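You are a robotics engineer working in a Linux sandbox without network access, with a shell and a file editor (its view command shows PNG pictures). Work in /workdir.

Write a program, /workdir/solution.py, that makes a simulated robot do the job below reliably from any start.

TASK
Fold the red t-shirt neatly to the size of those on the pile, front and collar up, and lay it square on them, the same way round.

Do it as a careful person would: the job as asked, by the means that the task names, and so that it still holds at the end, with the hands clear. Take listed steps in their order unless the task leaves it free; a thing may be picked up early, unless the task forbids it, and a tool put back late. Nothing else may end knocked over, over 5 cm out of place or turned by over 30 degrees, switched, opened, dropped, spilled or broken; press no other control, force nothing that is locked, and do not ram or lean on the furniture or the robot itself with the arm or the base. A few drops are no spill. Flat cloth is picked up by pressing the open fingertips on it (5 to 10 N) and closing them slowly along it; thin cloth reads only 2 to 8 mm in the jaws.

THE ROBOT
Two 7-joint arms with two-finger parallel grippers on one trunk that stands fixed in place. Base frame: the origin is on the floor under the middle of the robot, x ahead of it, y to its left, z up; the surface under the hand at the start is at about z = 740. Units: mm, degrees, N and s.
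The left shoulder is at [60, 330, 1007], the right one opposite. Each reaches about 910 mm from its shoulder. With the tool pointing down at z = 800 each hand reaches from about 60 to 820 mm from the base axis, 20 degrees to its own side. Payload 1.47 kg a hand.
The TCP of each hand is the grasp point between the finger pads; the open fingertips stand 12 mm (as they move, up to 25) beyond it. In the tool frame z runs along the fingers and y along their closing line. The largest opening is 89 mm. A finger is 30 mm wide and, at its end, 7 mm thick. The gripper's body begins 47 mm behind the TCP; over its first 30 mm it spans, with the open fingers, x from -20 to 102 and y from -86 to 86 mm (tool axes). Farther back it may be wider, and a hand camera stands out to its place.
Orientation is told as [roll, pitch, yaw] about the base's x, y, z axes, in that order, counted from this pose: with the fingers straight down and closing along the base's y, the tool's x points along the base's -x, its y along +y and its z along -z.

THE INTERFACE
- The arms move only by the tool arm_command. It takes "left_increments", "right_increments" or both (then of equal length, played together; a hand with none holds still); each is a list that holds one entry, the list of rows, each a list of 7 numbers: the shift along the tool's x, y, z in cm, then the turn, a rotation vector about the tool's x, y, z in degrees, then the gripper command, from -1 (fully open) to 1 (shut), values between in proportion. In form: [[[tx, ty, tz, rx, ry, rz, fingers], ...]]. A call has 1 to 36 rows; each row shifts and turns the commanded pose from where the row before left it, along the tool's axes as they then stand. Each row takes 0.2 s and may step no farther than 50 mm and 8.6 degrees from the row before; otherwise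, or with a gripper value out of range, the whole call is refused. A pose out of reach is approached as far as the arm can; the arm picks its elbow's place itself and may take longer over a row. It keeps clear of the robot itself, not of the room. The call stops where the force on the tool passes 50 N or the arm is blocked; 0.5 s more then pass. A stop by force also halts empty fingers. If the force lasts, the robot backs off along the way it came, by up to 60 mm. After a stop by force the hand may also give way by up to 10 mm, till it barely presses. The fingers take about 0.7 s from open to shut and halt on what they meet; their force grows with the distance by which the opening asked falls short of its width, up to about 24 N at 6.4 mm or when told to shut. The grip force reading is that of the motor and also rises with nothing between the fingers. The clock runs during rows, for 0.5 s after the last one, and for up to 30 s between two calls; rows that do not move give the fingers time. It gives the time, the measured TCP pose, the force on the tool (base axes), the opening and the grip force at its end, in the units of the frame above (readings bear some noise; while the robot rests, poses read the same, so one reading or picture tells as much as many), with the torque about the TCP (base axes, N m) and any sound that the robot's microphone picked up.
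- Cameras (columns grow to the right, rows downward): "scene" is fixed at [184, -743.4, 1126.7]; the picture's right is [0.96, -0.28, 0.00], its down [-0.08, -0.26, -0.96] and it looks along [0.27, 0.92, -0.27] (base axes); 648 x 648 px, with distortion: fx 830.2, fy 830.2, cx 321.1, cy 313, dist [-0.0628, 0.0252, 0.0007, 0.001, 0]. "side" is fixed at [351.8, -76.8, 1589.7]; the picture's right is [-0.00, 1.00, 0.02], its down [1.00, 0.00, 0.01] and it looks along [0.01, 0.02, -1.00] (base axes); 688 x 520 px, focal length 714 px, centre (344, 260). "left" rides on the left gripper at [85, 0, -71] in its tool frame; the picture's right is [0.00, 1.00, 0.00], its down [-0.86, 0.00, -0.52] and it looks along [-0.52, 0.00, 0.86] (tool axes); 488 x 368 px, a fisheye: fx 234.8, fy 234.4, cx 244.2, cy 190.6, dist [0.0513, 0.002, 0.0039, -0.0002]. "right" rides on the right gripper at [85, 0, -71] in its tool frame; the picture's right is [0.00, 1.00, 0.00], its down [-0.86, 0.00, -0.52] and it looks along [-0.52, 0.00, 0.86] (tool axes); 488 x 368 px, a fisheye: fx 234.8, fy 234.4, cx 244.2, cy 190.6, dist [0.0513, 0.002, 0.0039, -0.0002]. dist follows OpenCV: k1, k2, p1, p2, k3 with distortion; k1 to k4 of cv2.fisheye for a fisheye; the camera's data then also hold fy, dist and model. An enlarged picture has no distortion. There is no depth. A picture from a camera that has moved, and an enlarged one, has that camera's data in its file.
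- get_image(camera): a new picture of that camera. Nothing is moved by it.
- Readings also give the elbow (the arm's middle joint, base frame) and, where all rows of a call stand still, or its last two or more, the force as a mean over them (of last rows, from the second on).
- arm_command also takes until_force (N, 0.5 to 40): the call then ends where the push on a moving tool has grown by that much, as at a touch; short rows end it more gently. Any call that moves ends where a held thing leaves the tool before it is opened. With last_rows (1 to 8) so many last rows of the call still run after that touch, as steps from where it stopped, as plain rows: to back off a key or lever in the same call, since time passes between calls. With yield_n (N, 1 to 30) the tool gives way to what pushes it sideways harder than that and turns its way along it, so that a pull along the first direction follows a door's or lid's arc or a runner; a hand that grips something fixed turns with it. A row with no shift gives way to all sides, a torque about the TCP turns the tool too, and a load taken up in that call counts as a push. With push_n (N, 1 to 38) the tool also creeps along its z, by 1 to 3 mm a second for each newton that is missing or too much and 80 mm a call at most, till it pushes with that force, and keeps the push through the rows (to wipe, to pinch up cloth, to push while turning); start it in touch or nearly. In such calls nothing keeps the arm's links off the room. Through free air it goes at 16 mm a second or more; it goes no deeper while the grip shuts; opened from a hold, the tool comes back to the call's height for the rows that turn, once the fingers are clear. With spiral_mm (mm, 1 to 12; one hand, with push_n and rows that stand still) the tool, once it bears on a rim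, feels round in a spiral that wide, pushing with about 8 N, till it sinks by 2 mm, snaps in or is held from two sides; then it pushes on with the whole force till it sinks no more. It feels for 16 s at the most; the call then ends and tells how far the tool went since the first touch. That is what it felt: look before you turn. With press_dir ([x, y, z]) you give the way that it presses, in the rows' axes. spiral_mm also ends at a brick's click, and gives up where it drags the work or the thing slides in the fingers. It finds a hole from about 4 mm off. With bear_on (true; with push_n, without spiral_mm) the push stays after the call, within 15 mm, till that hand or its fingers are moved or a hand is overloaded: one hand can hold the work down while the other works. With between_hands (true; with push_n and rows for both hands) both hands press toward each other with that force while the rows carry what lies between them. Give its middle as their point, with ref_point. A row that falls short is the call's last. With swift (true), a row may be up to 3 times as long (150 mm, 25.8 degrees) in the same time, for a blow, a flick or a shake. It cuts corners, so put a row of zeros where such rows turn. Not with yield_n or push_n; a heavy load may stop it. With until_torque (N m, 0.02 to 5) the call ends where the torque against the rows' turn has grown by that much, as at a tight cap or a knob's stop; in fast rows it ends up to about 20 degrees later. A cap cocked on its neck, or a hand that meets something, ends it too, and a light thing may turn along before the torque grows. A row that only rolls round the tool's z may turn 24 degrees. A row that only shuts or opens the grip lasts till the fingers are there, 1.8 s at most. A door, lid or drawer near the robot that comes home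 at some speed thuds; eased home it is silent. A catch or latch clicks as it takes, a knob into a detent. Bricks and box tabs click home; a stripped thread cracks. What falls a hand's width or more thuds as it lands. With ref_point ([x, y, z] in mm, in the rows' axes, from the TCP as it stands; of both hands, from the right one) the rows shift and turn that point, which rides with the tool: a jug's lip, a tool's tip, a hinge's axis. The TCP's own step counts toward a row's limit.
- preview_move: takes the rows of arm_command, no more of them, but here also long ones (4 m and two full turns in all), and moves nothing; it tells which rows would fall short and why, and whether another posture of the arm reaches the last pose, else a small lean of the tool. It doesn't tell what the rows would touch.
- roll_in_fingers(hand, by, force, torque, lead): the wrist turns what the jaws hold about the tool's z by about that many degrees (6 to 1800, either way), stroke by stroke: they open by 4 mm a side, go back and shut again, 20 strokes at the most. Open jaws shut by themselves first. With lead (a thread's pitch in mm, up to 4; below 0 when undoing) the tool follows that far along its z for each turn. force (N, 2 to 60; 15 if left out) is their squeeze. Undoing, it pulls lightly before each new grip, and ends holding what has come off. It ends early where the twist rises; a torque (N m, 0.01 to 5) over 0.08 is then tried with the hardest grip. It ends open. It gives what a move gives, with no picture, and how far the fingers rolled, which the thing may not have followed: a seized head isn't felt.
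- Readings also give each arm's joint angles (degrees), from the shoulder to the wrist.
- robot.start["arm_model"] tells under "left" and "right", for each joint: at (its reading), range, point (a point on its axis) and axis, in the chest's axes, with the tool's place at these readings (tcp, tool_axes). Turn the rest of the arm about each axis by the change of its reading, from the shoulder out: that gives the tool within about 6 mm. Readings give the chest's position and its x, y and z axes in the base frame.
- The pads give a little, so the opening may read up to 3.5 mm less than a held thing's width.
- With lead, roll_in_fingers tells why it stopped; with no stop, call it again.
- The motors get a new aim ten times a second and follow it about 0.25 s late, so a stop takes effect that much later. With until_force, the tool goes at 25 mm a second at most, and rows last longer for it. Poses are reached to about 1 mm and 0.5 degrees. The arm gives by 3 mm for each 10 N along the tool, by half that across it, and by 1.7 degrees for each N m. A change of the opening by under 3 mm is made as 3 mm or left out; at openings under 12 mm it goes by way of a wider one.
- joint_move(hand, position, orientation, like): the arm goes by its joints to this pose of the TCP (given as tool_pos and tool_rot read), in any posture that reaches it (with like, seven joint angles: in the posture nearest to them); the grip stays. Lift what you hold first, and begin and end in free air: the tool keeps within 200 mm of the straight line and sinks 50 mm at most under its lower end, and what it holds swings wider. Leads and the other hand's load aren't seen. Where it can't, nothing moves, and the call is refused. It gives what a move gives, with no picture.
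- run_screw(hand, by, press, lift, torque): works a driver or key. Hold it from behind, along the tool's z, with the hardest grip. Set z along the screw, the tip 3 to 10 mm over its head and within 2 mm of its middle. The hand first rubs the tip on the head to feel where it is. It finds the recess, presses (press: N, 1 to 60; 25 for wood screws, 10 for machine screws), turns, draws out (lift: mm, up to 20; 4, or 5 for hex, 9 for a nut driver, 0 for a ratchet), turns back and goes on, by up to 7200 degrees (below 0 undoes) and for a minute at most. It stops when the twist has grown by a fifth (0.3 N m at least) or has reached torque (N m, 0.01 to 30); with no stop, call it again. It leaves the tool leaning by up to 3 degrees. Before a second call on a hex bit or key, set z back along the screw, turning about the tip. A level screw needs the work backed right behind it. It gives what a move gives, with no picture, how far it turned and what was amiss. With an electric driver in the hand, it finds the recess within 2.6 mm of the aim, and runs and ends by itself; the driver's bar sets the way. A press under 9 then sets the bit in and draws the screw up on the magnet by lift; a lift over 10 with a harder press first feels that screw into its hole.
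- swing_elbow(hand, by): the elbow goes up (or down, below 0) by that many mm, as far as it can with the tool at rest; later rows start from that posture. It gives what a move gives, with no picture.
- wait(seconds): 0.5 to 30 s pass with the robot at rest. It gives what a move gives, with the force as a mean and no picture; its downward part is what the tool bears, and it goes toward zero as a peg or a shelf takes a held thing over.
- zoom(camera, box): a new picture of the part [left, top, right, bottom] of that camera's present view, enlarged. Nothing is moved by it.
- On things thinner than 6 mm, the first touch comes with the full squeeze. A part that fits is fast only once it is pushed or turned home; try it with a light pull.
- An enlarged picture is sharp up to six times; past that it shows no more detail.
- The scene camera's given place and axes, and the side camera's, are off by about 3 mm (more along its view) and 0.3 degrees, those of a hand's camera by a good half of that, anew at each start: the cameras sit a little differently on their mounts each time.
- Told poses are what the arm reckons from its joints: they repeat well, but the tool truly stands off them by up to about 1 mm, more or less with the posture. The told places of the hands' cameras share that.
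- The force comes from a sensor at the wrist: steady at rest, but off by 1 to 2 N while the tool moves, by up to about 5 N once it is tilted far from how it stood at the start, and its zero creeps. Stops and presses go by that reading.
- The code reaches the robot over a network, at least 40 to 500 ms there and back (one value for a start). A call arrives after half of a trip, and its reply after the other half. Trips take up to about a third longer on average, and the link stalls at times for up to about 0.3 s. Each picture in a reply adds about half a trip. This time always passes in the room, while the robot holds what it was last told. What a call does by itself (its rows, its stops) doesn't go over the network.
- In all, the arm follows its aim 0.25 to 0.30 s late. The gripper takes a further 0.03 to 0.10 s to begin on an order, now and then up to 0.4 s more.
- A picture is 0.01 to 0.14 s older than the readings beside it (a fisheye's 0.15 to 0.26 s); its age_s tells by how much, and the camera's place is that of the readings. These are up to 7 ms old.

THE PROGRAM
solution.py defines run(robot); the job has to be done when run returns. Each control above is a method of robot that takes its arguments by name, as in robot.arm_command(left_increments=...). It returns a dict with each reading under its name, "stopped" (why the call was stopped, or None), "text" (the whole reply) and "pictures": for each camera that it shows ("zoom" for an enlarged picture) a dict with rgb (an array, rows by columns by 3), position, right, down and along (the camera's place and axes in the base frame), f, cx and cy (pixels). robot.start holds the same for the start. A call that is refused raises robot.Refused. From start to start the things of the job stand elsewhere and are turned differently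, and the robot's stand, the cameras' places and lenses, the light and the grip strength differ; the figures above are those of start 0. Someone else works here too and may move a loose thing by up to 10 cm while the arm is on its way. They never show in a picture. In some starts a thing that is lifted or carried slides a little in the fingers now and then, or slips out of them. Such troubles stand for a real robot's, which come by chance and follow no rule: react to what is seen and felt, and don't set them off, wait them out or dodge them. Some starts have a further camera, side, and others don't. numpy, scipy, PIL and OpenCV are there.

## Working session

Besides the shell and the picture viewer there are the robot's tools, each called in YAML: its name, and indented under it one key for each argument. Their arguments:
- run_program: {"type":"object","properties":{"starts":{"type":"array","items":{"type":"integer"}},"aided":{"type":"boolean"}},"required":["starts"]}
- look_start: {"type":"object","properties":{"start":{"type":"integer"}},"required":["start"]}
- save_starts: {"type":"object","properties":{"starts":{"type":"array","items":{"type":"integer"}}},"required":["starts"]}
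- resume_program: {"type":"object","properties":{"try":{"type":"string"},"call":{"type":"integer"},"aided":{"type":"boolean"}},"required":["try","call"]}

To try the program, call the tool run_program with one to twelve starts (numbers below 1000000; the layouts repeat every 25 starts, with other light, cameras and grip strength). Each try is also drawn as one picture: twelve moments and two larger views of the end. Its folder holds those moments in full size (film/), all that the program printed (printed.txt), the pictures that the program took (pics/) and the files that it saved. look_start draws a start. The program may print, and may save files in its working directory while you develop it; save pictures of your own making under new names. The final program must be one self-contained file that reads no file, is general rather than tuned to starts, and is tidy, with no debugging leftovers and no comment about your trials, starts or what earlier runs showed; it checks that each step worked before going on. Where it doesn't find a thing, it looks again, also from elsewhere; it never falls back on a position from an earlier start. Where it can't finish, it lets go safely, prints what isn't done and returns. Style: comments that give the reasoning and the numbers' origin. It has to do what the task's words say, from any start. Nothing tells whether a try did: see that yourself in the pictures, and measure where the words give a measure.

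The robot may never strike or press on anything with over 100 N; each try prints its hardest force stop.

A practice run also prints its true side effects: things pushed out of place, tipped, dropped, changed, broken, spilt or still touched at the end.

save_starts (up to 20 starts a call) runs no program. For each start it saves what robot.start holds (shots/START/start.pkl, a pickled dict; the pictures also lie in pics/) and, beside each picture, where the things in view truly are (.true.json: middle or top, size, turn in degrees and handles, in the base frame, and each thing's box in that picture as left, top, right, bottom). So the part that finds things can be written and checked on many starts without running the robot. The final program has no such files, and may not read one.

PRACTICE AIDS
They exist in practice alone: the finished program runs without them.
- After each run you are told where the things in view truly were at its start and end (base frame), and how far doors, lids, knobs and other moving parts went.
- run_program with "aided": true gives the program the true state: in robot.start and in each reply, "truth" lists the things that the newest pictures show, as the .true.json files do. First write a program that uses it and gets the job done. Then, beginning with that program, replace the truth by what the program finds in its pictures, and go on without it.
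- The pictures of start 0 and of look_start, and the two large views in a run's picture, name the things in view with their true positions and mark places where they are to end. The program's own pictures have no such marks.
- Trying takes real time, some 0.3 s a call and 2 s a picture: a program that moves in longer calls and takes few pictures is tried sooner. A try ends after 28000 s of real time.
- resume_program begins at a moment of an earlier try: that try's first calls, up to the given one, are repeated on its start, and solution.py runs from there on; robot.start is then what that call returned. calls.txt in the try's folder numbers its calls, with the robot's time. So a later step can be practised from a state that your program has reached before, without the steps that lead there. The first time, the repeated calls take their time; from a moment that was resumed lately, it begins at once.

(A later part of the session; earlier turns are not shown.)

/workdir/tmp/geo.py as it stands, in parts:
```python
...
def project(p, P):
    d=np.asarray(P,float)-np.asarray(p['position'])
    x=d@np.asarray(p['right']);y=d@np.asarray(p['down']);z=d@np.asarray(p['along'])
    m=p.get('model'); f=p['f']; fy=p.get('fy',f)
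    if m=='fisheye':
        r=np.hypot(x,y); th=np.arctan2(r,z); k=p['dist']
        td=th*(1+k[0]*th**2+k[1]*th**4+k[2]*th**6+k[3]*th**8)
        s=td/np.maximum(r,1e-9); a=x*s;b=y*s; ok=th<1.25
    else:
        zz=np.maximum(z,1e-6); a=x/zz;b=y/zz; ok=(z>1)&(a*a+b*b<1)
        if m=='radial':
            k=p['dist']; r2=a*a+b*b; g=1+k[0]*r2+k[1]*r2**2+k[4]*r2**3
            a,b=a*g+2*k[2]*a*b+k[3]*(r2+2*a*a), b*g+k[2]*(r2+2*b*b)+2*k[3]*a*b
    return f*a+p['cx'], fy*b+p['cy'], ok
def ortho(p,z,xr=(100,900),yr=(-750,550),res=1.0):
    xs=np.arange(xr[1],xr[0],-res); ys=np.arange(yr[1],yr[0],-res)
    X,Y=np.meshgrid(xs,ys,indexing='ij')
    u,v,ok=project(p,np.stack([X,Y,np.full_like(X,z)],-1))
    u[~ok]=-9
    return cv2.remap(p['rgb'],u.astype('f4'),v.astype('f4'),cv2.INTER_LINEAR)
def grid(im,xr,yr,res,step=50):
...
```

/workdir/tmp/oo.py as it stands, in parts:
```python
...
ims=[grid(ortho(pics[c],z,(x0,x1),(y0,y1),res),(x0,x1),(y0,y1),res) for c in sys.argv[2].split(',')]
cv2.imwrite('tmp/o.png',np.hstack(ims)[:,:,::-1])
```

run_program:
  starts: [2,8,16,6,9,10,15,21,22]
  aided: true

```text
start 2: the program ran to its end; ended at 33 s after 16 calls; force stops 0; side effects: none; picture: runs/010_start2/film.png
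truly, at the start (base frame, mm): red t-shirt middle [464.0, 27.0, 742.0], its own corners (two of the hem, then the upper outer ends) [[210.0, 218.0, 742.0], [199.0, -147.0, 743.0], [582.0, -252.0, 743.0], [600.0, 297.0, 743.0]], the middle of its top edge [688.0, 20.0, 742.0], 100% lying open; folded red t-shirt middle [404.0, -424.0, 771.0], turned -88.0 degrees; folded red t-shirt middle [413.0, -420.0, 750.0], turned -91.0 degrees
truly, at the end (base frame, mm): red t-shirt middle [486.0, 34.0, 746.0], its own corners (two of the hem, then the upper outer ends) [[684.0, 218.0, 751.0], [683.0, -127.0, 754.0], [393.0, -180.0, 741.0], [401.0, 253.0, 743.0]], the middle of its top edge [262.0, 31.0, 742.0], 88% lying open; folded red t-shirt middle [404.0, -424.0, 771.0], turned -88.0 degrees; folded red t-shirt middle [413.0, -420.0, 750.0], turned -91.0 degrees
w 33.7 0.1 q [43.3, -20.0, 0.2, 174.8, 0.4, 25.5, -48.6]
     right [226.3, -114.9, 776.8] [0.1, 0.0, -92.0] F [0.0, -0.4, -0.4] w 33.7 0.1 q [74.3, -14.1, -25.9, 168.6, -14.8, 24.8, -25.5]
[pinch] t=12.8 real=60 stop=None
     left [235.2, 164.0, 767.1] [-0.5, 0.2, 88.4] F [-0.6, -0.4, 7.9] w 4.0 27.9 q [43.0, -17.0, 0.7, 175.2, 0.0, 21.4, -48.0]
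     right [227.3, -114.1, 767.2] [-0.1, 0.3, -92.2] F [-0.4, 0.5, 6.7] w 4.0 27.4 q [75.1, -11.1, -26.7, 168.6, -12.9, 21.7, -27.0]
[lift] t=17.7 real=226 stop=None
     left [242.8, 170.4, 1246.4] [0.4, -0.5, 89.7] F [-0.1, -0.3, -0.4] w 4.0 28.0 q [38.8, -32.1, 1.3, 98.0, 0.6, 114.8, -50.2]
     right [237.1, -111.2, 1246.0] [-0.1, -0.3, -89.5] F [0.3, 0.1, -0.4] w 4.0 27.1 q [73.9, -27.3, -13.1, 94.0, -6.6, 112.8, -30.8]
   TRUTH [{'corners': [[204.0, -156.0, 847.0], [274.0, -173.0, 836.0], [289.0, 237.0, 837.0], [217.0, 239.0, 853.0]], 'own_corners': [[222.0, 214.0, 1215.0], [222.0, -130.0, 1213.0], [214.0, -161.0, 841.0], [227.0, 241.0, 840.0]], 'neck': [249.0, 39.0, 770.0], 'top_z': 1233.0}]
[lay] t=24.1 real=415 stop=None
     left [700.2, 171.4, 771.8] [-0.1, 0.3, 90.1] F [-1.0, -0.5, 4.1] w 4.0 27.5 q [22.4, 51.1, -12.5, 74.8, 12.2, 55.2, -82.5]
     right [702.8, -113.5, 774.3] [0.4, 0.1, -90.1] F [-0.5, -0.2, 2.3] w 3.6 26.5 q [36.8, 58.7, -30.5, 66.4, 29.5, 61.8, -84.9]
[open] t=27.3 real=453 stop=None
     left [700.6, 171.0, 773.2] [0.1, 0.2, 90.1] F [0.2, -0.4, 0.1] w 30.0 0.0 q [22.4, 51.2, -12.5, 74.5, 12.1, 55.7, -82.3]
     right [702.1, -113.1, 772.7] [0.4, 0.0, -90.1] F [0.1, -0.4, 0.2] w 29.7 0.0 q [36.9, 58.8, -30.5, 66.6, 29.4, 61.6, -84.9]
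[up] t=28.5 real=461 stop=None
     left [713.6, 173.2, 818.2] [0.2, 0.2, 90.1] F [-0.1, -0.5, -1.0] w 30.0 0.0 q [21.2, 50.4, -12.5, 67.9, 11.1, 62.9, -81.8]
     right [714.6, -112.3, 823.3] [0.2, -0.1, -90.1] F [0.4, -0.4, -0.6] w 29.7 0.0 q [34.4, 58.0, -30.5, 58.5, 27.2, 69.6, -82.9]
[look] t=31.7 real=468 stop=None
     left [448.7, 208.9, 1080.8] [-0.1, -0.1, 90.0] F [-0.2, 0.0, 0.0] w 39.9 0.0 q [30.9, -14.3, -11.6, 112.8, -3.1, 81.1, -70.0]
     right [452.3, -130.5, 1081.8] [-0.4, 0.0, -90.2] F [-0.1, -0.4, -0.7] w 39.9 0.0 q [66.0, -9.0, -35.8, 105.8, -5.2, 81.9, -58.5]
   TRUTH [{'corners': [[325.0, 206.0, 749.0], [309.0, -117.0, 753.0], [706.0, -138.0, 748.0], [707.0, 220.0, 752.0]], 'own_corners': [[684.0, 218.0, 751.0], [683.0, -127.0, 754.0], [393.0, -180.0, 741.0], [401.0, 253.0, 743.0]], 'neck': [262.0, 31.0, 742.0], 'top_z': 777.0}]

start 8: the program ran to its end; ended at 28 s after 15 calls; force stops 0; side effects: none; picture: runs/010_start8/film.png
truly, at the start (base frame, mm): red t-shirt middle [529.0, 61.0, 742.0], its own corners (two of the hem, then the upper outer ends) [[251.0, 214.0, 742.0], [291.0, -149.0, 743.0], [685.0, -198.0, 743.0], [625.0, 348.0, 742.0]], the middle of its top edge [752.0, 86.0, 742.0], 100% lying open; folded red t-shirt middle [372.0, -420.0, 771.0], turned -81.0 degrees; folded red t-shirt middle [384.0, -409.0, 750.0], turned -84.0 degrees
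truly, at the end (base frame, mm): red t-shirt middle [486.0, 38.0, 745.0], its own corners (two of the hem, then the upper outer ends) [[685.0, 220.0, 752.0], [689.0, -134.0, 755.0], [404.0, -183.0, 742.0], [379.0, 265.0, 741.0]], the middle of its top edge [262.0, 33.0, 742.0], 89% lying open; folded red t-shirt middle [372.0, -420.0, 771.0], turned -81.0 degrees; folded red t-shirt middle [384.0, -409.0, 750.0], turned -84.0 degrees
 96.3] F [0.0, -0.1, 0.1] w 33.9 0.1 q [33.2, -14.3, 0.5, 170.3, 0.2, 24.2, -50.2]
     right [313.0, -114.2, 775.7] [-0.2, -0.2, -83.7] F [0.1, -0.1, -0.2] w 33.6 0.1 q [-7.8, -2.5, 49.1, 156.9, 4.4, 25.1, -59.0]
[pinch] t=10.7 real=54 stop=None
     left [281.2, 183.0, 767.4] [-0.1, 0.3, 96.3] F [-0.1, 0.0, 6.3] w 4.1 27.6 q [33.3, -11.8, 0.3, 170.4, 0.6, 21.0, -50.7]
     right [314.4, -112.8, 767.3] [0.0, -0.3, -83.5] F [-1.1, -1.8, 8.9] w 4.1 25.9 q [-8.6, 0.7, 48.8, 156.7, -1.9, 23.1, -54.4]
[lift] t=15.3 real=196 stop=None
     left [240.5, 190.9, 1245.5] [0.2, -0.1, 90.0] F [-0.2, -0.5, -0.1] w 4.1 28.4 q [33.3, -35.0, 2.1, 99.9, 1.3, 115.3, -54.5]
     right [241.3, -114.5, 1246.4] [-0.6, 0.1, -90.1] F [0.9, 0.7, 0.0] w 4.1 25.7 q [-1.8, -32.3, 27.2, 93.1, 16.2, 115.9, -61.2]
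   TRUTH [{'corners': [[212.0, 239.0, 846.0], [211.0, -152.0, 848.0], [278.0, -176.0, 838.0], [282.0, 250.0, 836.0]], 'own_corners': [[233.0, 223.0, 1210.0], [233.0, -143.0, 1208.0], [220.0, -159.0, 842.0], [222.0, 244.0, 841.0]], 'neck': [256.0, 37.0, 771.0], 'top_z': 1233.0}]
[lay] t=21.4 real=385 stop=None
     left [701.0, 193.1, 772.5] [0.0, 0.0, 90.1] F [0.0, 0.3, 3.3] w 4.1 27.2 q [19.5, 50.0, -10.6, 76.3, 10.0, 54.5, -83.2]
     right [702.6, -112.8, 773.9] [0.5, 0.2, -90.1] F [-0.3, 0.1, 2.3] w 3.5 25.2 q [4.8, 56.7, 22.7, 67.0, -21.9, 59.7, -60.9]
[open] t=23.1 real=403 stop=None
     left [699.7, 193.4, 770.1] [-0.1, 0.0, 90.1] F [0.4, -0.1, 1.2] w 29.6 0.1 q [19.5, 49.9, -10.6, 77.0, 10.0, 53.9, -83.2]
     right [701.9, -112.8, 772.0] [0.4, 0.2, -90.1] F [0.4, 0.0, 0.6] w 29.6 0.1 q [4.8, 56.8, 22.7, 67.1, -21.9, 59.7, -60.9]
[up] t=24.4 real=413 stop=None
     left [715.8, 192.0, 824.1] [0.1, -0.2, 90.1] F [0.1, -0.1, -0.1] w 29.9 0.1 q [18.6, 49.4, -10.6, 68.4, 8.8, 63.1, -82.3]
     right [715.8, -111.7, 824.2] [-0.1, 0.0, -90.1] F [0.2, 0.1, 0.4] w 29.6 0.1 q [6.4, 57.1, 23.1, 57.4, -20.5, 69.2, -62.9]
[look] t=27.5 real=417 stop=None
     left [449.8, 211.3, 1079.7] [0.1, 0.1, 89.6] F [0.0, -0.3, 0.1] w 38.9 0.1 q [26.9, -13.9, -8.7, 112.8, -2.0, 81.1, -71.7]
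     right [450.1, -129.5, 1080.4] [-0.1, -0.3, -90.0] F [0.1, 0.2, 0.3] w 38.9 0.0 q [-9.3, -9.3, 33.3, 106.6, 4.9, 81.4, -67.0]
   TRUTH [{'corners': [[379.0, 265.0, 741.0], [316.0, -124.0, 754.0], [711.0, -139.0, 754.0], [708.0, 221.0, 748.0]], 'own_corners': [[685.0, 220.0, 752.0], [689.0, -134.0, 755.0], [404.0, -183.0, 742.0], [379.0, 265.0, 741.0]], 'neck': [262.0, 33.0, 742.0], 'top_z': 777.0}]

start 16: the program ran to its end; ended at 22 s after 17 calls; force stops 0; side effects: none; picture: runs/010_start16/film.png
truly, at the start (base frame, mm): red t-shirt middle [470.0, 139.0, 742.0], its own corners (two of the hem, then the upper outer ends) [[217.0, 331.0, 742.0], [204.0, -33.0, 743.0], [586.0, -140.0, 743.0], [607.0, 408.0, 743.0]], the middle of its top edge [694.0, 130.0, 742.0], 100% lying open; folded red t-shirt middle [423.0, -307.0, 771.0], turned -81.0 degrees; folded red t-shirt middle [435.0, -295.0, 750.0], turned -84.0 degrees
truly, at the end (base frame, mm): red t-shirt middle [470.0, 139.0, 742.0], its own corners (two of the hem, then the upper outer ends) [[217.0, 331.0, 742.0], [204.0, -33.0, 743.0], [586.0, -140.0, 743.0], [607.0, 408.0, 743.0]], the middle of its top edge [694.0, 130.0, 742.0], 100% lying open; folded red t-shirt middle [423.0, -307.0, 771.0], turned -81.0 degrees; folded red t-shirt middle [435.0, -295.0, 750.0], turned -84.0 degrees
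.1] w 81.9 0.0 q [102.2, 75.0, -125.0, 135.6, 53.8, 101.7, 175.3]
     right [230.3, -2.2, 870.4] [0.1, -0.1, -92.0] F [0.0, -0.2, -0.1] w 81.9 0.1 q [-8.5, -30.2, 69.5, 143.7, 35.6, 53.6, -52.9]
[pinch] t=9.7 real=13 stop=None
     left [384.7, 274.7, 959.2] [0.2, 0.0, 37.3] F [0.1, -0.3, 0.0] w 0.0 22.0 q [102.8, 76.3, -122.6, 137.9, 56.0, 100.1, 175.0]
     right [230.7, -1.8, 854.3] [0.1, -0.1, -92.0] F [0.2, -0.1, -0.3] w 0.0 22.6 q [-10.7, -27.9, 73.0, 144.8, 35.6, 50.0, -52.5]
[lift] t=12.0 real=21 stop=None
     left [383.9, 274.6, 957.1] [0.2, 0.1, 37.8] F [0.0, 0.0, -0.2] w 0.0 21.8 q [102.9, 76.6, -122.4, 138.3, 56.3, 100.0, 175.5]
     right [232.9, -2.1, 850.8] [0.1, -0.1, -92.0] F [-0.1, 0.0, 0.2] w 0.0 22.2 q [9.2, -13.2, 53.6, 146.4, 15.6, 42.6, -37.6]
   TRUTH [{'corners': [[204.0, -33.0, 743.0], [586.0, -140.0, 743.0], [607.0, 408.0, 743.0], [217.0, 331.0, 742.0]], 'own_corners': [[217.0, 331.0, 742.0], [204.0, -33.0, 743.0], [586.0, -140.0, 743.0], [607.0, 408.0, 743.0]], 'neck': [694.0, 130.0, 742.0], 'top_z': 747.0}]
[lay] t=15.5 real=29 stop=None
     left [382.8, 262.6, 959.1] [0.1, 0.1, 39.5] F [-0.1, -0.1, -0.2] w 0.0 22.5 q [99.4, 84.1, -123.7, 137.1, 60.0, 107.6, 175.4]
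     right [254.6, -11.1, 856.5] [0.0, -0.1, -92.1] F [0.0, -0.1, -0.1] w 0.0 22.2 q [72.3, -8.5, -13.8, 145.9, -3.1, 42.5, -27.0]
[open] t=17.3 real=31 stop=None
     left [382.7, 262.7, 959.1] [0.1, 0.1, 39.6] F [-0.1, -0.2, -0.2] w 30.0 0.1 q [99.4, 84.1, -123.7, 137.1, 60.0, 107.6, 175.4]
     right [254.4, -11.4, 856.5] [0.1, -0.1, -92.1] F [0.1, 0.0, 0.0] w 30.0 0.1 q [72.3, -8.6, -13.7, 146.0, -3.2, 42.4, -26.9]
[up] t=19.0 real=34 stop=None
     left [389.5, 258.4, 956.3] [0.1, 0.1, 40.6] F [0.0, -0.3, -0.1] w 30.0 0.1 q [96.3, 87.8, -123.7, 135.8, 62.9, 111.2, 175.3]
     right [291.6, -19.6, 853.6] [0.0, -0.1, -91.8] F [0.0, 0.0, -0.2] w 30.0 0.0 q [70.1, -5.6, -16.8, 143.3, -2.5, 42.1, -33.1]
[look] t=20.8 real=36 stop=None
     left [399.7, 251.3, 976.9] [0.0, 0.1, 48.9] F [-0.4, -0.2, -0.3] w 32.7 0.0 q [76.7, 105.8, -136.0, 129.2, 71.3, 135.2, 175.4]
     right [317.5, -37.5, 890.5] [-0.1, 0.0, -91.3] F [-0.1, -0.3, -0.1] w 32.7 0.0 q [67.9, -9.7, -19.0, 140.3, -4.1, 49.0, -36.9]
   TRUTH [{'corners': [[204.0, -33.0, 743.0], [586.0, -140.0, 743.0], [607.0, 408.0, 743.0], [217.0, 331.0, 742.0]], 'own_corners': [[217.0, 331.0, 742.0], [204.0, -33.0, 743.0], [586.0, -140.0, 743.0], [607.0, 408.0, 743.0]], 'neck': [694.0, 130.0, 742.0], 'top_z': 747.0}]

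start 6: the program ran to its end; ended at 32 s after 15 calls; force stops 0; side effects: none; picture: runs/010_start6/film.png
truly, at the start (base frame, mm): red t-shirt middle [465.0, 47.0, 742.0], its own corners (two of the hem, then the upper outer ends) [[203.0, 226.0, 742.0], [208.0, -139.0, 743.0], [596.0, -225.0, 743.0], [588.0, 324.0, 742.0]], the middle of its top edge [689.0, 51.0, 742.0], 100% lying open; folded red t-shirt middle [455.0, -434.0, 771.0], turned -90.0 degrees; folded red t-shirt middle [464.0, -430.0, 750.0], turned -92.0 degrees
truly, at the end (base frame, mm): red t-shirt middle [429.0, 44.0, 747.0], its own corners (two of the hem, then the upper outer ends) [[670.0, 200.0, 742.0], [664.0, -52.0, 742.0], [357.0, -188.0, 742.0], [396.0, 182.0, 776.0]], the middle of its top edge [252.0, 33.0, 764.0], 78% lying open; folded red t-shirt middle [455.0, -434.0, 771.0], turned -90.0 degrees; folded red t-shirt middle [464.0, -430.0, 750.0], turned -92.0 degrees
0.4] F [0.0, -0.3, 0.1] w 33.5 0.1 q [9.9, 39.1, 2.0, 95.9, 27.1, 43.9, -97.8]
     right [652.4, -54.6, 780.1] [0.4, 20.1, -89.3] F [0.0, -0.1, -0.1] w 33.5 0.1 q [3.7, 46.1, 21.0, 88.4, 6.1, 41.1, -77.3]
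[pinch] t=9.9 real=56 stop=None
     left [650.1, 152.3, 769.5] [-0.3, 20.4, 90.4] F [0.0, -1.0, 6.0] w 3.6 27.7 q [9.4, 40.3, 2.5, 95.7, 27.5, 42.8, -98.5]
     right [653.3, -53.2, 771.9] [0.6, 20.2, -88.8] F [0.4, 0.6, 5.9] w 3.2 28.4 q [3.7, 47.3, 21.1, 88.0, 5.9, 40.4, -77.9]
[lift] t=15.3 real=139 stop=None
     left [679.9, 144.9, 1224.0] [-46.5, 13.8, 75.4] F [-0.3, -1.0, -0.2] w 3.2 27.7 q [11.3, 2.7, 3.3, 93.7, 15.6, 37.3, -92.5]
     right [681.7, -66.4, 1223.8] [46.4, 13.9, -76.1] F [0.5, 0.8, -0.4] w 2.8 27.6 q [-0.1, 8.7, 24.6, 87.7, -0.9, 36.5, -74.8]
   TRUTH [{'corners': [[641.0, 168.0, 1035.0], [663.0, -144.0, 1045.0], [747.0, -113.0, 1068.0], [730.0, 194.0, 1056.0]], 'own_corners': [[700.0, 189.0, 765.0], [667.0, -65.0, 765.0], [747.0, -113.0, 1068.0], [730.0, 194.0, 1056.0]], 'neck': [722.0, 39.0, 1213.0], 'top_z': 1229.0}]
[lay] t=21.8 real=242 stop=None
     left [256.5, 144.9, 774.9] [-0.5, 20.2, 90.1] F [1.4, -1.2, 3.8] w 3.2 27.9 q [39.1, -15.2, 6.3, 173.4, 66.9, 16.6, -108.5]
     right [255.8, -66.5, 775.1] [0.6, 20.2, -89.7] F [1.6, 0.5, 4.6] w 2.8 27.8 q [25.4, -4.8, 33.1, 162.7, 74.3, 13.0, -103.4]
[open] t=24.6 real=288 stop=None
     left [256.9, 145.1, 775.7] [-0.9, 20.2, 89.9] F [-0.3, -0.3, 0.0] w 30.0 0.0 q [39.1, -15.5, 6.4, 173.5, 67.2, 16.4, -108.6]
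     right [255.5, -66.6, 776.1] [1.0, 20.3, -89.6] F [0.0, -0.1, -0.1] w 29.6 0.0 q [25.6, -5.1, 33.3, 162.8, 75.0, 12.8, -103.8]
[up] t=26.4 real=316 stop=None
     left [244.2, 145.8, 825.4] [0.9, 19.9, 90.4] F [0.1, 0.0, -0.2] w 30.0 0.1 q [28.7, -36.0, 11.7, 176.7, 43.4, 34.2, -86.4]
     right [245.5, -66.2, 826.1] [-0.8, 19.9, -90.2] F [0.4, -0.5, 0.0] w 29.6 0.1 q [23.2, -22.5, 32.6, 165.8, 57.0, 28.6, -84.5]
[look] t=29.6 real=325 stop=None
     left [449.8, 209.8, 1080.4] [-0.1, 0.1, 89.9] F [-0.1, 0.0, -0.4] w 39.2 0.1 q [6.3, -14.0, 9.4, 112.8, 2.4, 80.9, -75.1]
     right [450.3, -130.2, 1078.8] [-0.3, 0.0, -90.0] F [0.3, -0.3, 0.2] w 40.0 0.1 q [-1.0, -8.5, 25.7, 106.9, 3.8, 81.1, -66.1]
   TRUTH [{'corners': [[255.0, 164.0, 757.0], [267.0, -127.0, 744.0], [673.0, -76.0, 752.0], [669.0, 215.0, 751.0]], 'own_corners': [[670.0, 200.0, 742.0], [664.0, -52.0, 742.0], [357.0, -188.0, 742.0], [396.0, 182.0, 776.0]], 'neck': [252.0, 33.0, 764.0], 'top_z': 776.0}]

start 9: the program ran to its end; ended at 27 s after 15 calls; force stops 0; side effects: none; picture: runs/010_start9/film.png
truly, at the start (base frame, mm): red t-shirt middle [498.0, 52.0, 742.0], its own corners (two of the hem, then the upper outer ends) [[225.0, 213.0, 742.0], [254.0, -150.0, 743.0], [646.0, -212.0, 743.0], [603.0, 335.0, 743.0]], the middle of its top edge [721.0, 70.0, 742.0], 100% lying open; folded red t-shirt middle [423.0, -411.0, 771.0], turned -89.0 degrees; folded red t-shirt middle [432.0, -407.0, 750.0], turned -92.0 degrees
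truly, at the end (base frame, mm): red t-shirt middle [433.0, 50.0, 746.0], its own corners (two of the hem, then the upper outer ends) [[665.0, 178.0, 742.0], [682.0, -104.0, 742.0], [382.0, -144.0, 741.0], [368.0, 252.0, 741.0]], the middle of its top edge [257.0, 33.0, 763.0], 79% lying open; folded red t-shirt middle [423.0, -411.0, 771.0], turned -89.0 degrees; folded red t-shirt middle [432.0, -407.0, 750.0], turned -92.0 degrees
] F [-0.7, 0.5, -0.3] w 33.8 0.0 q [9.7, 42.0, -0.5, 90.8, 28.3, 45.5, -95.9]
     right [690.7, -36.6, 779.3] [0.3, 20.0, -85.3] F [-0.1, -0.1, 0.2] w 33.5 0.0 q [8.0, 55.5, 18.4, 70.4, 5.6, 50.6, -80.0]
[pinch] t=9.8 real=53 stop=None
     left [676.6, 169.8, 769.5] [-0.4, 20.3, 94.3] F [-1.3, 0.4, 6.6] w 4.3 13.2 q [9.4, 43.5, 0.0, 90.0, 28.5, 44.7, -96.4]
     right [692.5, -35.2, 770.4] [0.3, 20.2, -85.3] F [-1.9, -0.2, 7.0] w 3.2 21.2 q [8.1, 57.0, 18.5, 69.4, 5.4, 50.2, -80.2]
[lift] t=14.3 real=143 stop=None
     left [680.3, 145.5, 1224.7] [-46.7, 13.8, 75.6] F [-1.9, -0.3, -2.8] w 3.2 21.0 q [12.8, 2.7, 1.6, 93.7, 15.6, 37.1, -92.4]
     right [680.8, -66.5, 1224.1] [46.2, 13.9, -75.5] F [0.7, 0.6, -0.9] w 3.2 20.8 q [2.1, 8.5, 22.0, 87.5, 0.8, 36.9, -76.5]
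   TRUTH [{'corners': [[637.0, 179.0, 1035.0], [645.0, -131.0, 1062.0], [734.0, -101.0, 1028.0], [737.0, 190.0, 1057.0]], 'own_corners': [[655.0, 160.0, 766.0], [681.0, -118.0, 765.0], [645.0, -131.0, 1062.0], [737.0, 190.0, 1057.0]], 'neck': [721.0, 38.0, 1218.0], 'top_z': 1232.0}]
[lay] t=20.1 real=238 stop=None
     left [254.5, 144.9, 776.0] [-0.1, 19.9, 90.1] F [0.4, 0.2, 3.3] w 3.2 21.1 q [40.0, -16.0, 5.1, 173.8, 64.3, 17.0, -106.1]
     right [257.5, -64.3, 772.5] [0.4, 20.3, -90.1] F [1.0, 0.0, 2.9] w 3.2 20.9 q [27.7, -3.3, 30.7, 161.9, 75.1, 12.1, -104.2]
[open] t=21.8 real=266 stop=None
     left [254.0, 145.2, 775.7] [0.3, 20.1, 90.2] F [-0.6, 0.4, -0.1] w 30.2 0.0 q [39.8, -15.9, 4.8, 173.7, 64.1, 17.5, -106.4]
     right [257.0, -64.5, 771.8] [0.0, 20.1, -90.2] F [0.1, 0.2, 0.2] w 29.9 0.1 q [27.5, -3.2, 30.6, 161.9, 74.1, 12.4, -103.4]
[up] t=22.9 real=281 stop=None
     left [245.2, 146.2, 826.7] [-0.2, 20.1, 90.0] F [-0.9, 0.1, -0.3] w 30.2 0.1 q [28.2, -37.4, 13.0, 177.4, 44.5, 33.9, -86.9]
     right [244.8, -66.2, 827.1] [0.3, 20.1, -89.8] F [0.1, -0.1, -0.4] w 29.9 0.1 q [25.8, -22.9, 31.1, 166.6, 56.8, 26.9, -83.7]
[look] t=25.8 real=307 stop=None
     left [450.2, 209.8, 1080.3] [0.3, -0.1, 90.1] F [0.0, 0.0, -0.2] w 39.2 0.0 q [4.9, -13.7, 10.6, 112.4, 2.6, 81.4, -75.0]
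     right [450.5, -130.6, 1080.4] [-0.1, 0.0, -90.1] F [0.2, -0.1, -0.1] w 38.9 0.1 q [-1.1, -8.7, 25.8, 106.8, 3.9, 81.2, -66.2]
   TRUTH [{'corners': [[278.0, 213.0, 749.0], [258.0, -88.0, 747.0], [684.0, -108.0, 751.0], [669.0, 207.0, 747.0]], 'own_corners': [[665.0, 178.0, 742.0], [682.0, -104.0, 742.0], [382.0, -144.0, 741.0], [368.0, 252.0, 741.0]], 'neck': [257.0, 33.0, 763.0], 'top_z': 769.0}]

start 10: the program ran to its end; ended at 26 s after 15 calls; force stops 0; side effects: none; picture: runs/010_start10/film.png
truly, at the start (base frame, mm): red t-shirt middle [498.0, 42.0, 742.0], its own corners (two of the hem, then the upper outer ends) [[244.0, 233.0, 742.0], [233.0, -132.0, 743.0], [616.0, -236.0, 743.0], [634.0, 312.0, 743.0]], the middle of its top edge [722.0, 35.0, 742.0], 100% lying open; folded red t-shirt middle [546.0, -434.0, 771.0], turned -105.0 degrees; folded red t-shirt middle [556.0, -436.0, 750.0], turned -107.0 degrees
truly, at the end (base frame, mm): red t-shirt middle [431.0, 39.0, 745.0], its own corners (two of the hem, then the upper outer ends) [[675.0, 222.0, 742.0], [669.0, -134.0, 742.0], [341.0, -179.0, 741.0], [312.0, 253.0, 741.0]], the middle of its top edge [340.0, 37.0, 746.0], 84% lying open; folded red t-shirt middle [546.0, -434.0, 771.0], turned -105.0 degrees
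, 0.1] w 34.1 0.0 q [6.1, 41.0, 1.5, 91.9, 25.4, 48.1, -101.8]
     right [653.8, -116.1, 780.0] [0.0, 20.2, -91.6] F [-0.3, 0.3, -0.2] w 33.5 0.1 q [1.1, 42.1, 16.6, 93.5, 12.9, 41.1, -84.8]
[pinch] t=9.7 real=52 stop=None
     left [664.5, 191.3, 771.0] [-0.2, 20.1, 88.2] F [-1.1, -0.2, 6.5] w 2.3 27.9 q [5.7, 42.1, 2.0, 91.8, 25.9, 47.0, -102.5]
     right [656.0, -114.8, 770.1] [0.4, 20.1, -91.9] F [-0.7, 0.7, 7.5] w 3.1 27.9 q [1.4, 43.5, 16.5, 93.3, 12.7, 39.5, -84.5]
[lift] t=14.3 real=117 stop=None
     left [679.6, 193.8, 1199.4] [-46.4, 13.5, 75.5] F [-0.2, -1.0, -0.5] w 2.3 26.8 q [6.0, 0.4, 3.6, 99.6, 22.5, 35.5, -102.2]
     right [680.6, -117.7, 1198.6] [46.3, 14.2, -75.3] F [-0.2, 0.3, -0.3] w 2.9 27.8 q [-3.1, 4.2, 21.2, 96.5, 11.5, 32.7, -88.1]
   TRUTH [{'corners': [[661.0, 261.0, 1100.0], [687.0, -183.0, 1089.0], [740.0, -157.0, 1065.0], [683.0, 249.0, 1128.0]], 'own_corners': [[665.0, 218.0, 774.0], [646.0, -129.0, 771.0], [687.0, -183.0, 1089.0], [661.0, 261.0, 1100.0]], 'neck': [748.0, 36.0, 1177.0], 'top_z': 1205.0}]
[lay] t=19.8 real=200 stop=None
     left [281.4, 195.0, 773.5] [-0.3, 20.5, 90.1] F [0.7, -1.2, 2.6] w 2.3 26.6 q [24.3, -16.0, 3.5, 173.6, 58.2, 22.4, -116.5]
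     right [282.0, -115.4, 773.1] [0.4, 19.9, -90.0] F [0.8, 1.0, 2.5] w 2.9 27.7 q [20.3, -7.5, 25.9, 165.3, 69.5, 17.7, -109.9]
[open] t=21.6 real=224 stop=None
     left [280.6, 195.4, 772.6] [-0.2, 20.5, 90.1] F [0.0, -0.5, 0.6] w 29.9 0.1 q [24.5, -15.9, 3.5, 173.6, 58.6, 22.3, -116.8]
     right [281.4, -115.7, 772.7] [0.4, 19.9, -89.9] F [-0.4, 0.5, 0.4] w 29.6 0.0 q [20.4, -7.4, 25.9, 165.4, 70.1, 17.5, -110.4]
[up] t=22.7 real=238 stop=None
     left [270.1, 196.7, 827.5] [-0.1, 19.8, 89.7] F [0.0, -0.2, -0.1] w 29.9 0.0 q [15.2, -37.5, 8.4, 176.4, 38.6, 39.5, -98.0]
     right [269.9, -116.3, 826.3] [0.1, 20.1, -90.1] F [-0.2, -0.2, -0.4] w 29.6 0.1 q [16.1, -27.0, 28.1, 168.9, 55.4, 33.3, -93.8]
[look] t=25.4 real=250 stop=None
     left [450.9, 209.5, 1080.0] [0.2, -0.2, 90.0] F [0.1, -0.1, 0.0] w 40.0 0.1 q [0.7, -13.8, 14.4, 112.2, 3.3, 81.4, -75.8]
     right [451.6, -129.7, 1080.2] [-0.2, 0.0, -90.0] F [0.0, -0.1, -0.2] w 38.5 0.0 q [-6.4, -8.7, 30.6, 106.4, 4.6, 81.3, -66.7]
   TRUTH [{'corners': [[300.0, 267.0, 752.0], [287.0, -176.0, 750.0], [669.0, -134.0, 742.0], [675.0, 222.0, 742.0]], 'own_corners': [[675.0, 222.0, 742.0], [669.0, -134.0, 742.0], [341.0, -179.0, 741.0], [312.0, 253.0, 741.0]], 'neck': [340.0, 37.0, 746.0], 'top_z': 776.0}]

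start 15: the program ran to its end; ended at 24 s after 15 calls; force stops 0; side effects: none; picture: runs/010_start15/film.png
truly, at the start (base frame, mm): red t-shirt middle [504.0, 41.0, 742.0], its own corners (two of the hem, then the upper outer ends) [[240.0, 217.0, 742.0], [249.0, -147.0, 743.0], [638.0, -230.0, 743.0], [624.0, 319.0, 743.0]], the middle of its top edge [728.0, 47.0, 742.0], 100% lying open; folded red t-shirt middle [433.0, -437.0, 771.0], turned -66.0 degrees; folded red t-shirt middle [441.0, -428.0, 750.0], turned -69.0 degrees
truly, at the end (base frame, mm): red t-shirt middle [429.0, 39.0, 746.0], its own corners (two of the hem, then the upper outer ends) [[678.0, 219.0, 742.0], [678.0, -138.0, 749.0], [339.0, -200.0, 746.0], [327.0, 274.0, 741.0]], the middle of its top edge [331.0, 35.0, 746.0], 85% lying open; folded red t-shirt middle [433.0, -437.0, 771.0], turned -66.0 degrees; folded red t-shirt middle [441.0, -428.0, 750.0], turned -69.0 degrees
-0.5, 0.8] w 33.6 0.2 q [5.9, 39.6, 1.1, 94.6, 26.7, 45.9, -100.5]
     right [668.1, -108.6, 779.6] [0.1, 20.1, -88.9] F [0.2, 0.1, 0.1] w 33.6 0.1 q [2.2, 45.5, 16.2, 87.5, 11.7, 44.3, -85.9]
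[pinch] t=9.4 real=60 stop=None
     left [662.4, 199.2, 770.5] [-0.4, 20.1, 91.2] F [-1.6, -0.8, 5.9] w 3.2 25.0 q [5.5, 40.9, 1.6, 94.1, 27.0, 45.0, -101.3]
     right [669.8, -107.5, 769.7] [0.4, 20.2, -88.9] F [-1.5, 0.2, 7.1] w 3.2 27.9 q [2.3, 46.8, 16.3, 87.1, 11.6, 43.1, -86.1]
[lift] t=13.5 real=118 stop=None
     left [679.0, 194.4, 1199.3] [-46.6, 13.5, 75.7] F [-2.2, -1.4, 0.6] w 2.9 24.8 q [6.4, 0.2, 3.2, 100.0, 22.3, 35.1, -101.9]
     right [682.0, -117.2, 1199.1] [46.3, 14.2, -75.4] F [-0.2, 1.3, -0.5] w 3.2 27.7 q [-2.5, 4.5, 20.7, 96.1, 11.1, 32.7, -87.8]
   TRUTH [{'corners': [[665.0, 268.0, 1089.0], [675.0, -194.0, 1101.0], [740.0, -154.0, 1061.0], [734.0, 245.0, 1058.0]], 'own_corners': [[678.0, 217.0, 772.0], [679.0, -139.0, 773.0], [675.0, -194.0, 1101.0], [668.0, 270.0, 1100.0]], 'neck': [744.0, 38.0, 1169.0], 'top_z': 1204.0}]
[lay] t=18.6 real=183 stop=None
     left [280.0, 194.0, 774.7] [0.0, 20.0, 90.1] F [-0.7, -0.8, 2.0] w 2.9 24.0 q [24.7, -16.6, 3.7, 173.7, 56.3, 22.5, -114.2]
     right [281.0, -116.6, 773.9] [0.4, 20.1, -90.0] F [0.9, 0.9, 1.7] w 2.9 28.1 q [20.8, -7.9, 25.3, 165.6, 70.0, 17.9, -110.4]
[open] t=20.3 real=205 stop=None
     left [279.5, 194.2, 774.4] [0.1, 20.0, 90.1] F [-1.4, -0.3, 0.7] w 30.0 0.1 q [24.7, -16.6, 3.7, 173.8, 56.4, 22.5, -114.2]
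     right [280.6, -117.1, 773.3] [0.3, 20.1, -90.0] F [0.3, 0.3, 0.2] w 30.0 0.0 q [20.8, -7.9, 25.3, 165.7, 70.1, 17.9, -110.4]
[up] t=21.3 real=219 stop=None
     left [270.4, 196.4, 828.1] [-0.2, 20.4, 90.1] F [-1.5, -0.5, 0.4] w 30.0 0.0 q [15.7, -37.6, 7.4, 176.6, 38.8, 39.2, -98.2]
     right [270.3, -115.7, 827.3] [-0.1, 20.0, -90.3] F [0.0, 0.6, -0.1] w 30.0 0.1 q [16.3, -27.0, 27.8, 168.7, 54.7, 33.4, -93.1]
[look] t=23.9 real=233 stop=None
     left [450.6, 209.1, 1079.0] [0.2, 0.0, 90.1] F [-0.1, 0.4, -0.1] w 38.8 0.0 q [1.2, -13.8, 13.9, 112.5, 3.4, 81.1, -75.8]
     right [450.6, -127.8, 1080.3] [-0.2, -0.4, -89.7] F [0.0, 0.0, -0.1] w 39.5 0.0 q [-4.1, -8.4, 28.9, 106.2, 3.9, 81.5, -66.3]
   TRUTH [{'corners': [[282.0, 263.0, 749.0], [293.0, -186.0, 750.0], [678.0, -138.0, 749.0], [678.0, 219.0, 742.0]], 'own_corners': [[678.0, 219.0, 742.0], [678.0, -138.0, 749.0], [339.0, -200.0, 746.0], [327.0, 274.0, 741.0]], 'neck': [331.0, 35.0, 746.0], 'top_z': 788.0}]

start 21: the program ran to its end; ended at 31 s after 15 calls; force stops 0; side effects: none; picture: runs/010_start21/film.png
truly, at the start (base frame, mm): red t-shirt middle [487.0, 10.0, 742.0], its own corners (two of the hem, then the upper outer ends) [[227.0, 192.0, 742.0], [227.0, -172.0, 743.0], [614.0, -264.0, 743.0], [614.0, 285.0, 743.0]], the middle of its top edge [711.0, 10.0, 742.0], 100% lying open; folded red t-shirt middle [374.0, -400.0, 771.0], turned -106.0 degrees; folded red t-shirt middle [383.0, -400.0, 750.0], turned -109.0 degrees
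truly, at the end (base frame, mm): red t-shirt middle [441.0, 40.0, 745.0], its own corners (two of the hem, then the upper outer ends) [[681.0, 218.0, 742.0], [678.0, -136.0, 744.0], [319.0, -227.0, 757.0], [322.0, 306.0, 757.0]], the middle of its top edge [392.0, 42.0, 746.0], 83% lying open; folded red t-shirt middle [374.0, -400.0, 771.0], turned -106.0 degrees; folded red t-shirt middle [383.0, -400.0, 750.0], turned -109.0 degrees
] w 33.6 0.1 q [4.5, 32.6, 1.1, 106.2, 28.6, 42.9, -106.1]
     right [617.5, -198.5, 780.4] [0.0, 20.2, -89.9] F [0.2, 0.4, 0.0] w 33.6 0.0 q [-2.8, 33.5, 11.6, 106.1, 21.4, 40.5, -99.6]
[pinch] t=10.4 real=56 stop=None
     left [618.6, 219.8, 769.7] [-0.5, 19.8, 89.8] F [-1.2, -0.4, 6.6] w 2.9 20.5 q [4.2, 33.8, 1.6, 106.1, 29.1, 41.4, -106.8]
     right [618.6, -198.1, 770.0] [0.3, 20.1, -89.8] F [-0.3, 1.1, 6.5] w 2.9 23.7 q [-2.8, 34.8, 11.8, 106.1, 21.4, 39.0, -100.0]
[lift] t=15.9 real=147 stop=None
     left [680.7, 251.7, 1170.2] [-46.4, 14.2, 75.6] F [0.6, -0.6, -0.5] w 2.9 20.3 q [2.2, -0.4, 1.1, 104.1, 32.0, 35.1, -114.5]
     right [680.2, -171.4, 1169.6] [46.4, 13.9, -75.3] F [0.1, 0.8, -1.0] w 2.9 22.6 q [-2.7, 1.4, 15.2, 103.5, 22.2, 30.1, -101.1]
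   TRUTH [{'corners': [[676.0, 297.0, 1118.0], [678.0, -226.0, 1122.0], [692.0, -229.0, 1132.0], [707.0, 292.0, 1100.0]], 'own_corners': [[702.0, 217.0, 768.0], [694.0, -140.0, 769.0], [692.0, -229.0, 1132.0], [685.0, 303.0, 1131.0]], 'neck': [726.0, 41.0, 1076.0], 'top_z': 1162.0}]
[lay] t=21.9 real=233 stop=None
     left [311.1, 251.7, 773.5] [-0.4, 19.8, 89.9] F [0.5, -0.3, 1.3] w 2.9 20.3 q [10.7, -13.4, -0.4, 170.3, 47.0, 26.9, -122.8]
     right [311.7, -168.8, 773.3] [0.6, 20.1, -90.0] F [0.7, 0.3, 3.6] w 2.4 23.1 q [13.5, -8.5, 17.7, 166.0, 61.9, 22.0, -116.9]
[open] t=23.9 real=260 stop=None
     left [310.8, 251.5, 772.6] [-0.3, 19.8, 90.0] F [0.1, 0.0, 0.5] w 29.5 0.2 q [10.8, -13.1, -0.5, 170.3, 47.4, 26.7, -123.2]
     right [311.3, -168.8, 772.8] [0.1, 20.2, -90.2] F [-0.2, 0.2, 0.3] w 30.4 0.2 q [13.3, -8.3, 17.5, 165.8, 61.4, 22.5, -116.6]
[up] t=25.4 real=275 stop=None
     left [300.0, 251.0, 827.6] [0.1, 20.1, 90.1] F [0.1, -0.3, 0.1] w 29.5 0.1 q [4.0, -31.3, 2.0, 172.1, 32.5, 41.9, -109.2]
     right [299.2, -171.6, 827.5] [0.1, 20.1, -90.3] F [0.2, 0.6, -0.4] w 30.4 0.1 q [8.3, -27.1, 19.5, 169.1, 48.0, 37.0, -102.4]
[look] t=28.4 real=285 stop=None
     left [450.6, 210.0, 1080.2] [-0.2, 0.2, 90.0] F [0.2, 0.0, 0.0] w 39.6 0.1 q [-1.5, -14.4, 16.0, 112.8, 4.1, 80.9, -76.6]
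     right [450.5, -128.8, 1080.1] [0.1, -0.1, -89.9] F [-0.2, 0.0, -0.2] w 38.4 0.1 q [-4.7, -9.0, 29.2, 106.8, 4.3, 80.9, -66.6]
   TRUTH [{'corners': [[318.0, 313.0, 742.0], [322.0, -232.0, 742.0], [678.0, -136.0, 744.0], [681.0, 218.0, 742.0]], 'own_corners': [[681.0, 218.0, 742.0], [678.0, -136.0, 744.0], [319.0, -227.0, 757.0], [322.0, 306.0, 757.0]], 'neck': [392.0, 42.0, 746.0], 'top_z': 768.0}]

start 22: the program ran to its end; ended at 25 s after 15 calls; force stops 0; side effects: none; picture: runs/010_start22/film.png
truly, at the start (base frame, mm): red t-shirt middle [470.0, -11.0, 742.0], its own corners (two of the hem, then the upper outer ends) [[212.0, 174.0, 742.0], [209.0, -191.0, 743.0], [595.0, -286.0, 743.0], [599.0, 262.0, 743.0]], the middle of its top edge [694.0, -13.0, 742.0], 100% lying open; folded red t-shirt middle [361.0, -476.0, 771.0], turned -94.0 degrees; folded red t-shirt middle [371.0, -477.0, 750.0], turned -97.0 degrees
truly, at the end (base frame, mm): red t-shirt middle [437.0, 38.0, 744.0], its own corners (two of the hem, then the upper outer ends) [[680.0, 217.0, 742.0], [677.0, -142.0, 745.0], [304.0, -232.0, 750.0], [311.0, 308.0, 757.0]], the middle of its top edge [390.0, 38.0, 746.0], 83% lying open
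.9 0.1 q [8.2, 30.6, 0.0, 109.6, 31.3, 41.1, -106.7]
     right [599.0, -220.6, 780.2] [0.1, 19.9, -90.5] F [-0.3, 0.3, 0.1] w 33.9 0.1 q [-3.8, 30.0, 10.4, 111.5, 23.5, 39.2, -102.6]
[pinch] t=9.8 real=58 stop=None
     left [603.1, 196.8, 770.0] [-0.8, 20.2, 89.1] F [-1.7, -1.1, 6.1] w 3.3 18.1 q [7.8, 31.9, 0.6, 109.5, 31.9, 39.5, -107.5]
     right [600.3, -220.8, 770.1] [0.4, 20.1, -90.4] F [-1.5, 0.9, 7.5] w 3.3 19.9 q [-4.1, 31.4, 10.8, 111.4, 23.9, 37.7, -103.5]
[lift] t=13.8 real=126 stop=None
     left [681.7, 250.7, 1170.4] [-46.4, 14.1, 75.8] F [-0.6, -0.4, -0.5] w 2.7 17.3 q [5.3, -0.2, -1.9, 104.0, 31.6, 34.9, -114.1]
     right [680.5, -169.4, 1169.8] [46.6, 14.1, -75.3] F [-0.3, 0.7, -0.4] w 3.3 19.3 q [-1.6, 1.5, 14.3, 103.5, 22.4, 29.8, -101.0]
   TRUTH [{'corners': [[677.0, 304.0, 1123.0], [682.0, -227.0, 1122.0], [696.0, -229.0, 1132.0], [725.0, 277.0, 1087.0]], 'own_corners': [[670.0, 217.0, 769.0], [675.0, -139.0, 771.0], [696.0, -229.0, 1132.0], [690.0, 308.0, 1132.0]], 'neck': [726.0, 40.0, 1072.0], 'top_z': 1159.0}]
[lay] t=18.9 real=205 stop=None
     left [309.8, 251.6, 774.1] [0.1, 19.9, 90.1] F [-0.3, -1.2, 1.7] w 2.7 17.1 q [13.2, -13.6, -3.5, 170.4, 45.2, 27.0, -121.5]
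     right [309.3, -172.5, 774.7] [-0.1, 19.7, -90.1] F [0.5, 1.0, 0.6] w 2.7 19.7 q [13.9, -9.4, 16.3, 166.5, 59.2, 23.0, -115.0]
[open] t=20.5 real=224 stop=None
     left [309.6, 251.6, 774.1] [0.1, 20.0, 90.1] F [-1.0, -0.7, 1.1] w 29.7 0.1 q [13.2, -13.6, -3.6, 170.4, 45.3, 27.1, -121.6]
     right [309.2, -172.6, 774.7] [-0.1, 19.7, -90.1] F [0.2, 0.2, 0.0] w 30.0 0.1 q [13.9, -9.4, 16.3, 166.5, 59.3, 23.0, -115.1]
[up] t=21.6 real=238 stop=None
     left [300.3, 251.2, 827.7] [0.0, 19.9, 90.1] F [-0.9, -0.5, 0.8] w 29.7 0.1 q [6.0, -31.4, -0.3, 172.3, 30.7, 41.2, -107.8]
     right [300.2, -171.7, 827.5] [0.1, 20.2, -90.1] F [0.2, 0.6, 0.2] w 30.0 0.0 q [9.0, -26.7, 18.6, 168.9, 47.5, 36.8, -102.4]
[look] t=24.2 real=248 stop=None
     left [449.2, 209.7, 1080.1] [-0.1, 0.2, 90.1] F [0.2, 0.1, -0.3] w 39.9 0.1 q [0.8, -14.4, 14.1, 113.0, 3.7, 80.9, -76.0]
     right [450.7, -128.8, 1079.3] [0.0, 0.0, -90.0] F [-0.1, 0.3, -0.2] w 40.8 0.1 q [-3.8, -8.8, 28.4, 106.8, 4.2, 81.0, -66.3]
   TRUTH [{'corners': [[317.0, 315.0, 749.0], [304.0, -232.0, 750.0], [677.0, -142.0, 745.0], [680.0, 217.0, 742.0]], 'own_corners': [[680.0, 217.0, 742.0], [677.0, -142.0, 745.0], [304.0, -232.0, 750.0], [311.0, 308.0, 757.0]], 'neck': [390.0, 38.0, 746.0], 'top_z': 768.0}]
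```

```bash
cd /workdir && cat > tmp/mo.py <<'E'
import sys,glob; sys.path.insert(0,'tmp')
from geo import *; import pickle
# mo.py globpattern z x0 x1 y0 y1 res [ncol] : ortho mosaic of both hand cameras per snap
z,x0,x1,y0,y1,res=map(float,sys.argv[2:8]); nc=int(sys.argv[8]) if len(sys.argv)>8 else 4
ims=[]
for f in sorted(sum([glob.glob(g) for g in sys.argv[1].split(',')],[])):
    s=pickle.load(open(f,'rb')); pics=s['pics']; cams=[c for c in ('left','right') if c in pics]
    xs=np.arange(x1,x0,-res); ys=np.arange(y1,y0,-res); X,Y=np.meshgrid(xs,ys,indexing='ij'); P=np.stack([X,Y,np.full_like(X,z)],-1)
    best=None
    for c in cams:
        p=pics[c]; im=ortho(p,z,(x0,x1),(y0,y1),res); u,v,ok=project(p,P)
        sc=-np.linalg.norm(P-np.array(p['position']),axis=-1)-1e3*(im.max(-1)<55)-1e4*(~ok|(u<0)|(u>487)|(v<0)|(v>300))
        if best is None: best,out=sc,im
        else: out=np.where((sc>best)[...,None],im,out)
    out=grid(out,(x0,x1),(y0,y1),res,100); cv2.putText(out,f.split('runs/')[-1].replace('snap_','')[:-4],(25,out.shape[0]-6),0,.45,(255,255,0),1); ims.append(out)
nc=min(nc,len(ims))
while len(ims)%nc: ims.append(np.zeros_like(ims[0]))
cv2.imwrite('tmp/o.png',np.vstack([np.hstack(ims[i:i+nc]) for i in range(0,len(ims),nc)])[:,:,::-1])
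E
python tmp/mo.py 'runs/010_start[2689]/*look.pkl,runs/010_start1[05]/*look.pkl,runs/010_start2[12]/*look.pkl' 745 170 780 -300 380 1.5; head -5 runs/010_start16/printed.txt
```

```text
VARIANT 1
{'left': 20, 'right': 150}
   jm right [231.  -2. 884.] [ -8. -32.  67. 143.  36.  57. -53.] 0.0
   jm left [237. 168. 884.] [ 42. -44.  -0. 167.  -0.  56. -50.] 0.0
   refused it found no way there; nothing moved
```

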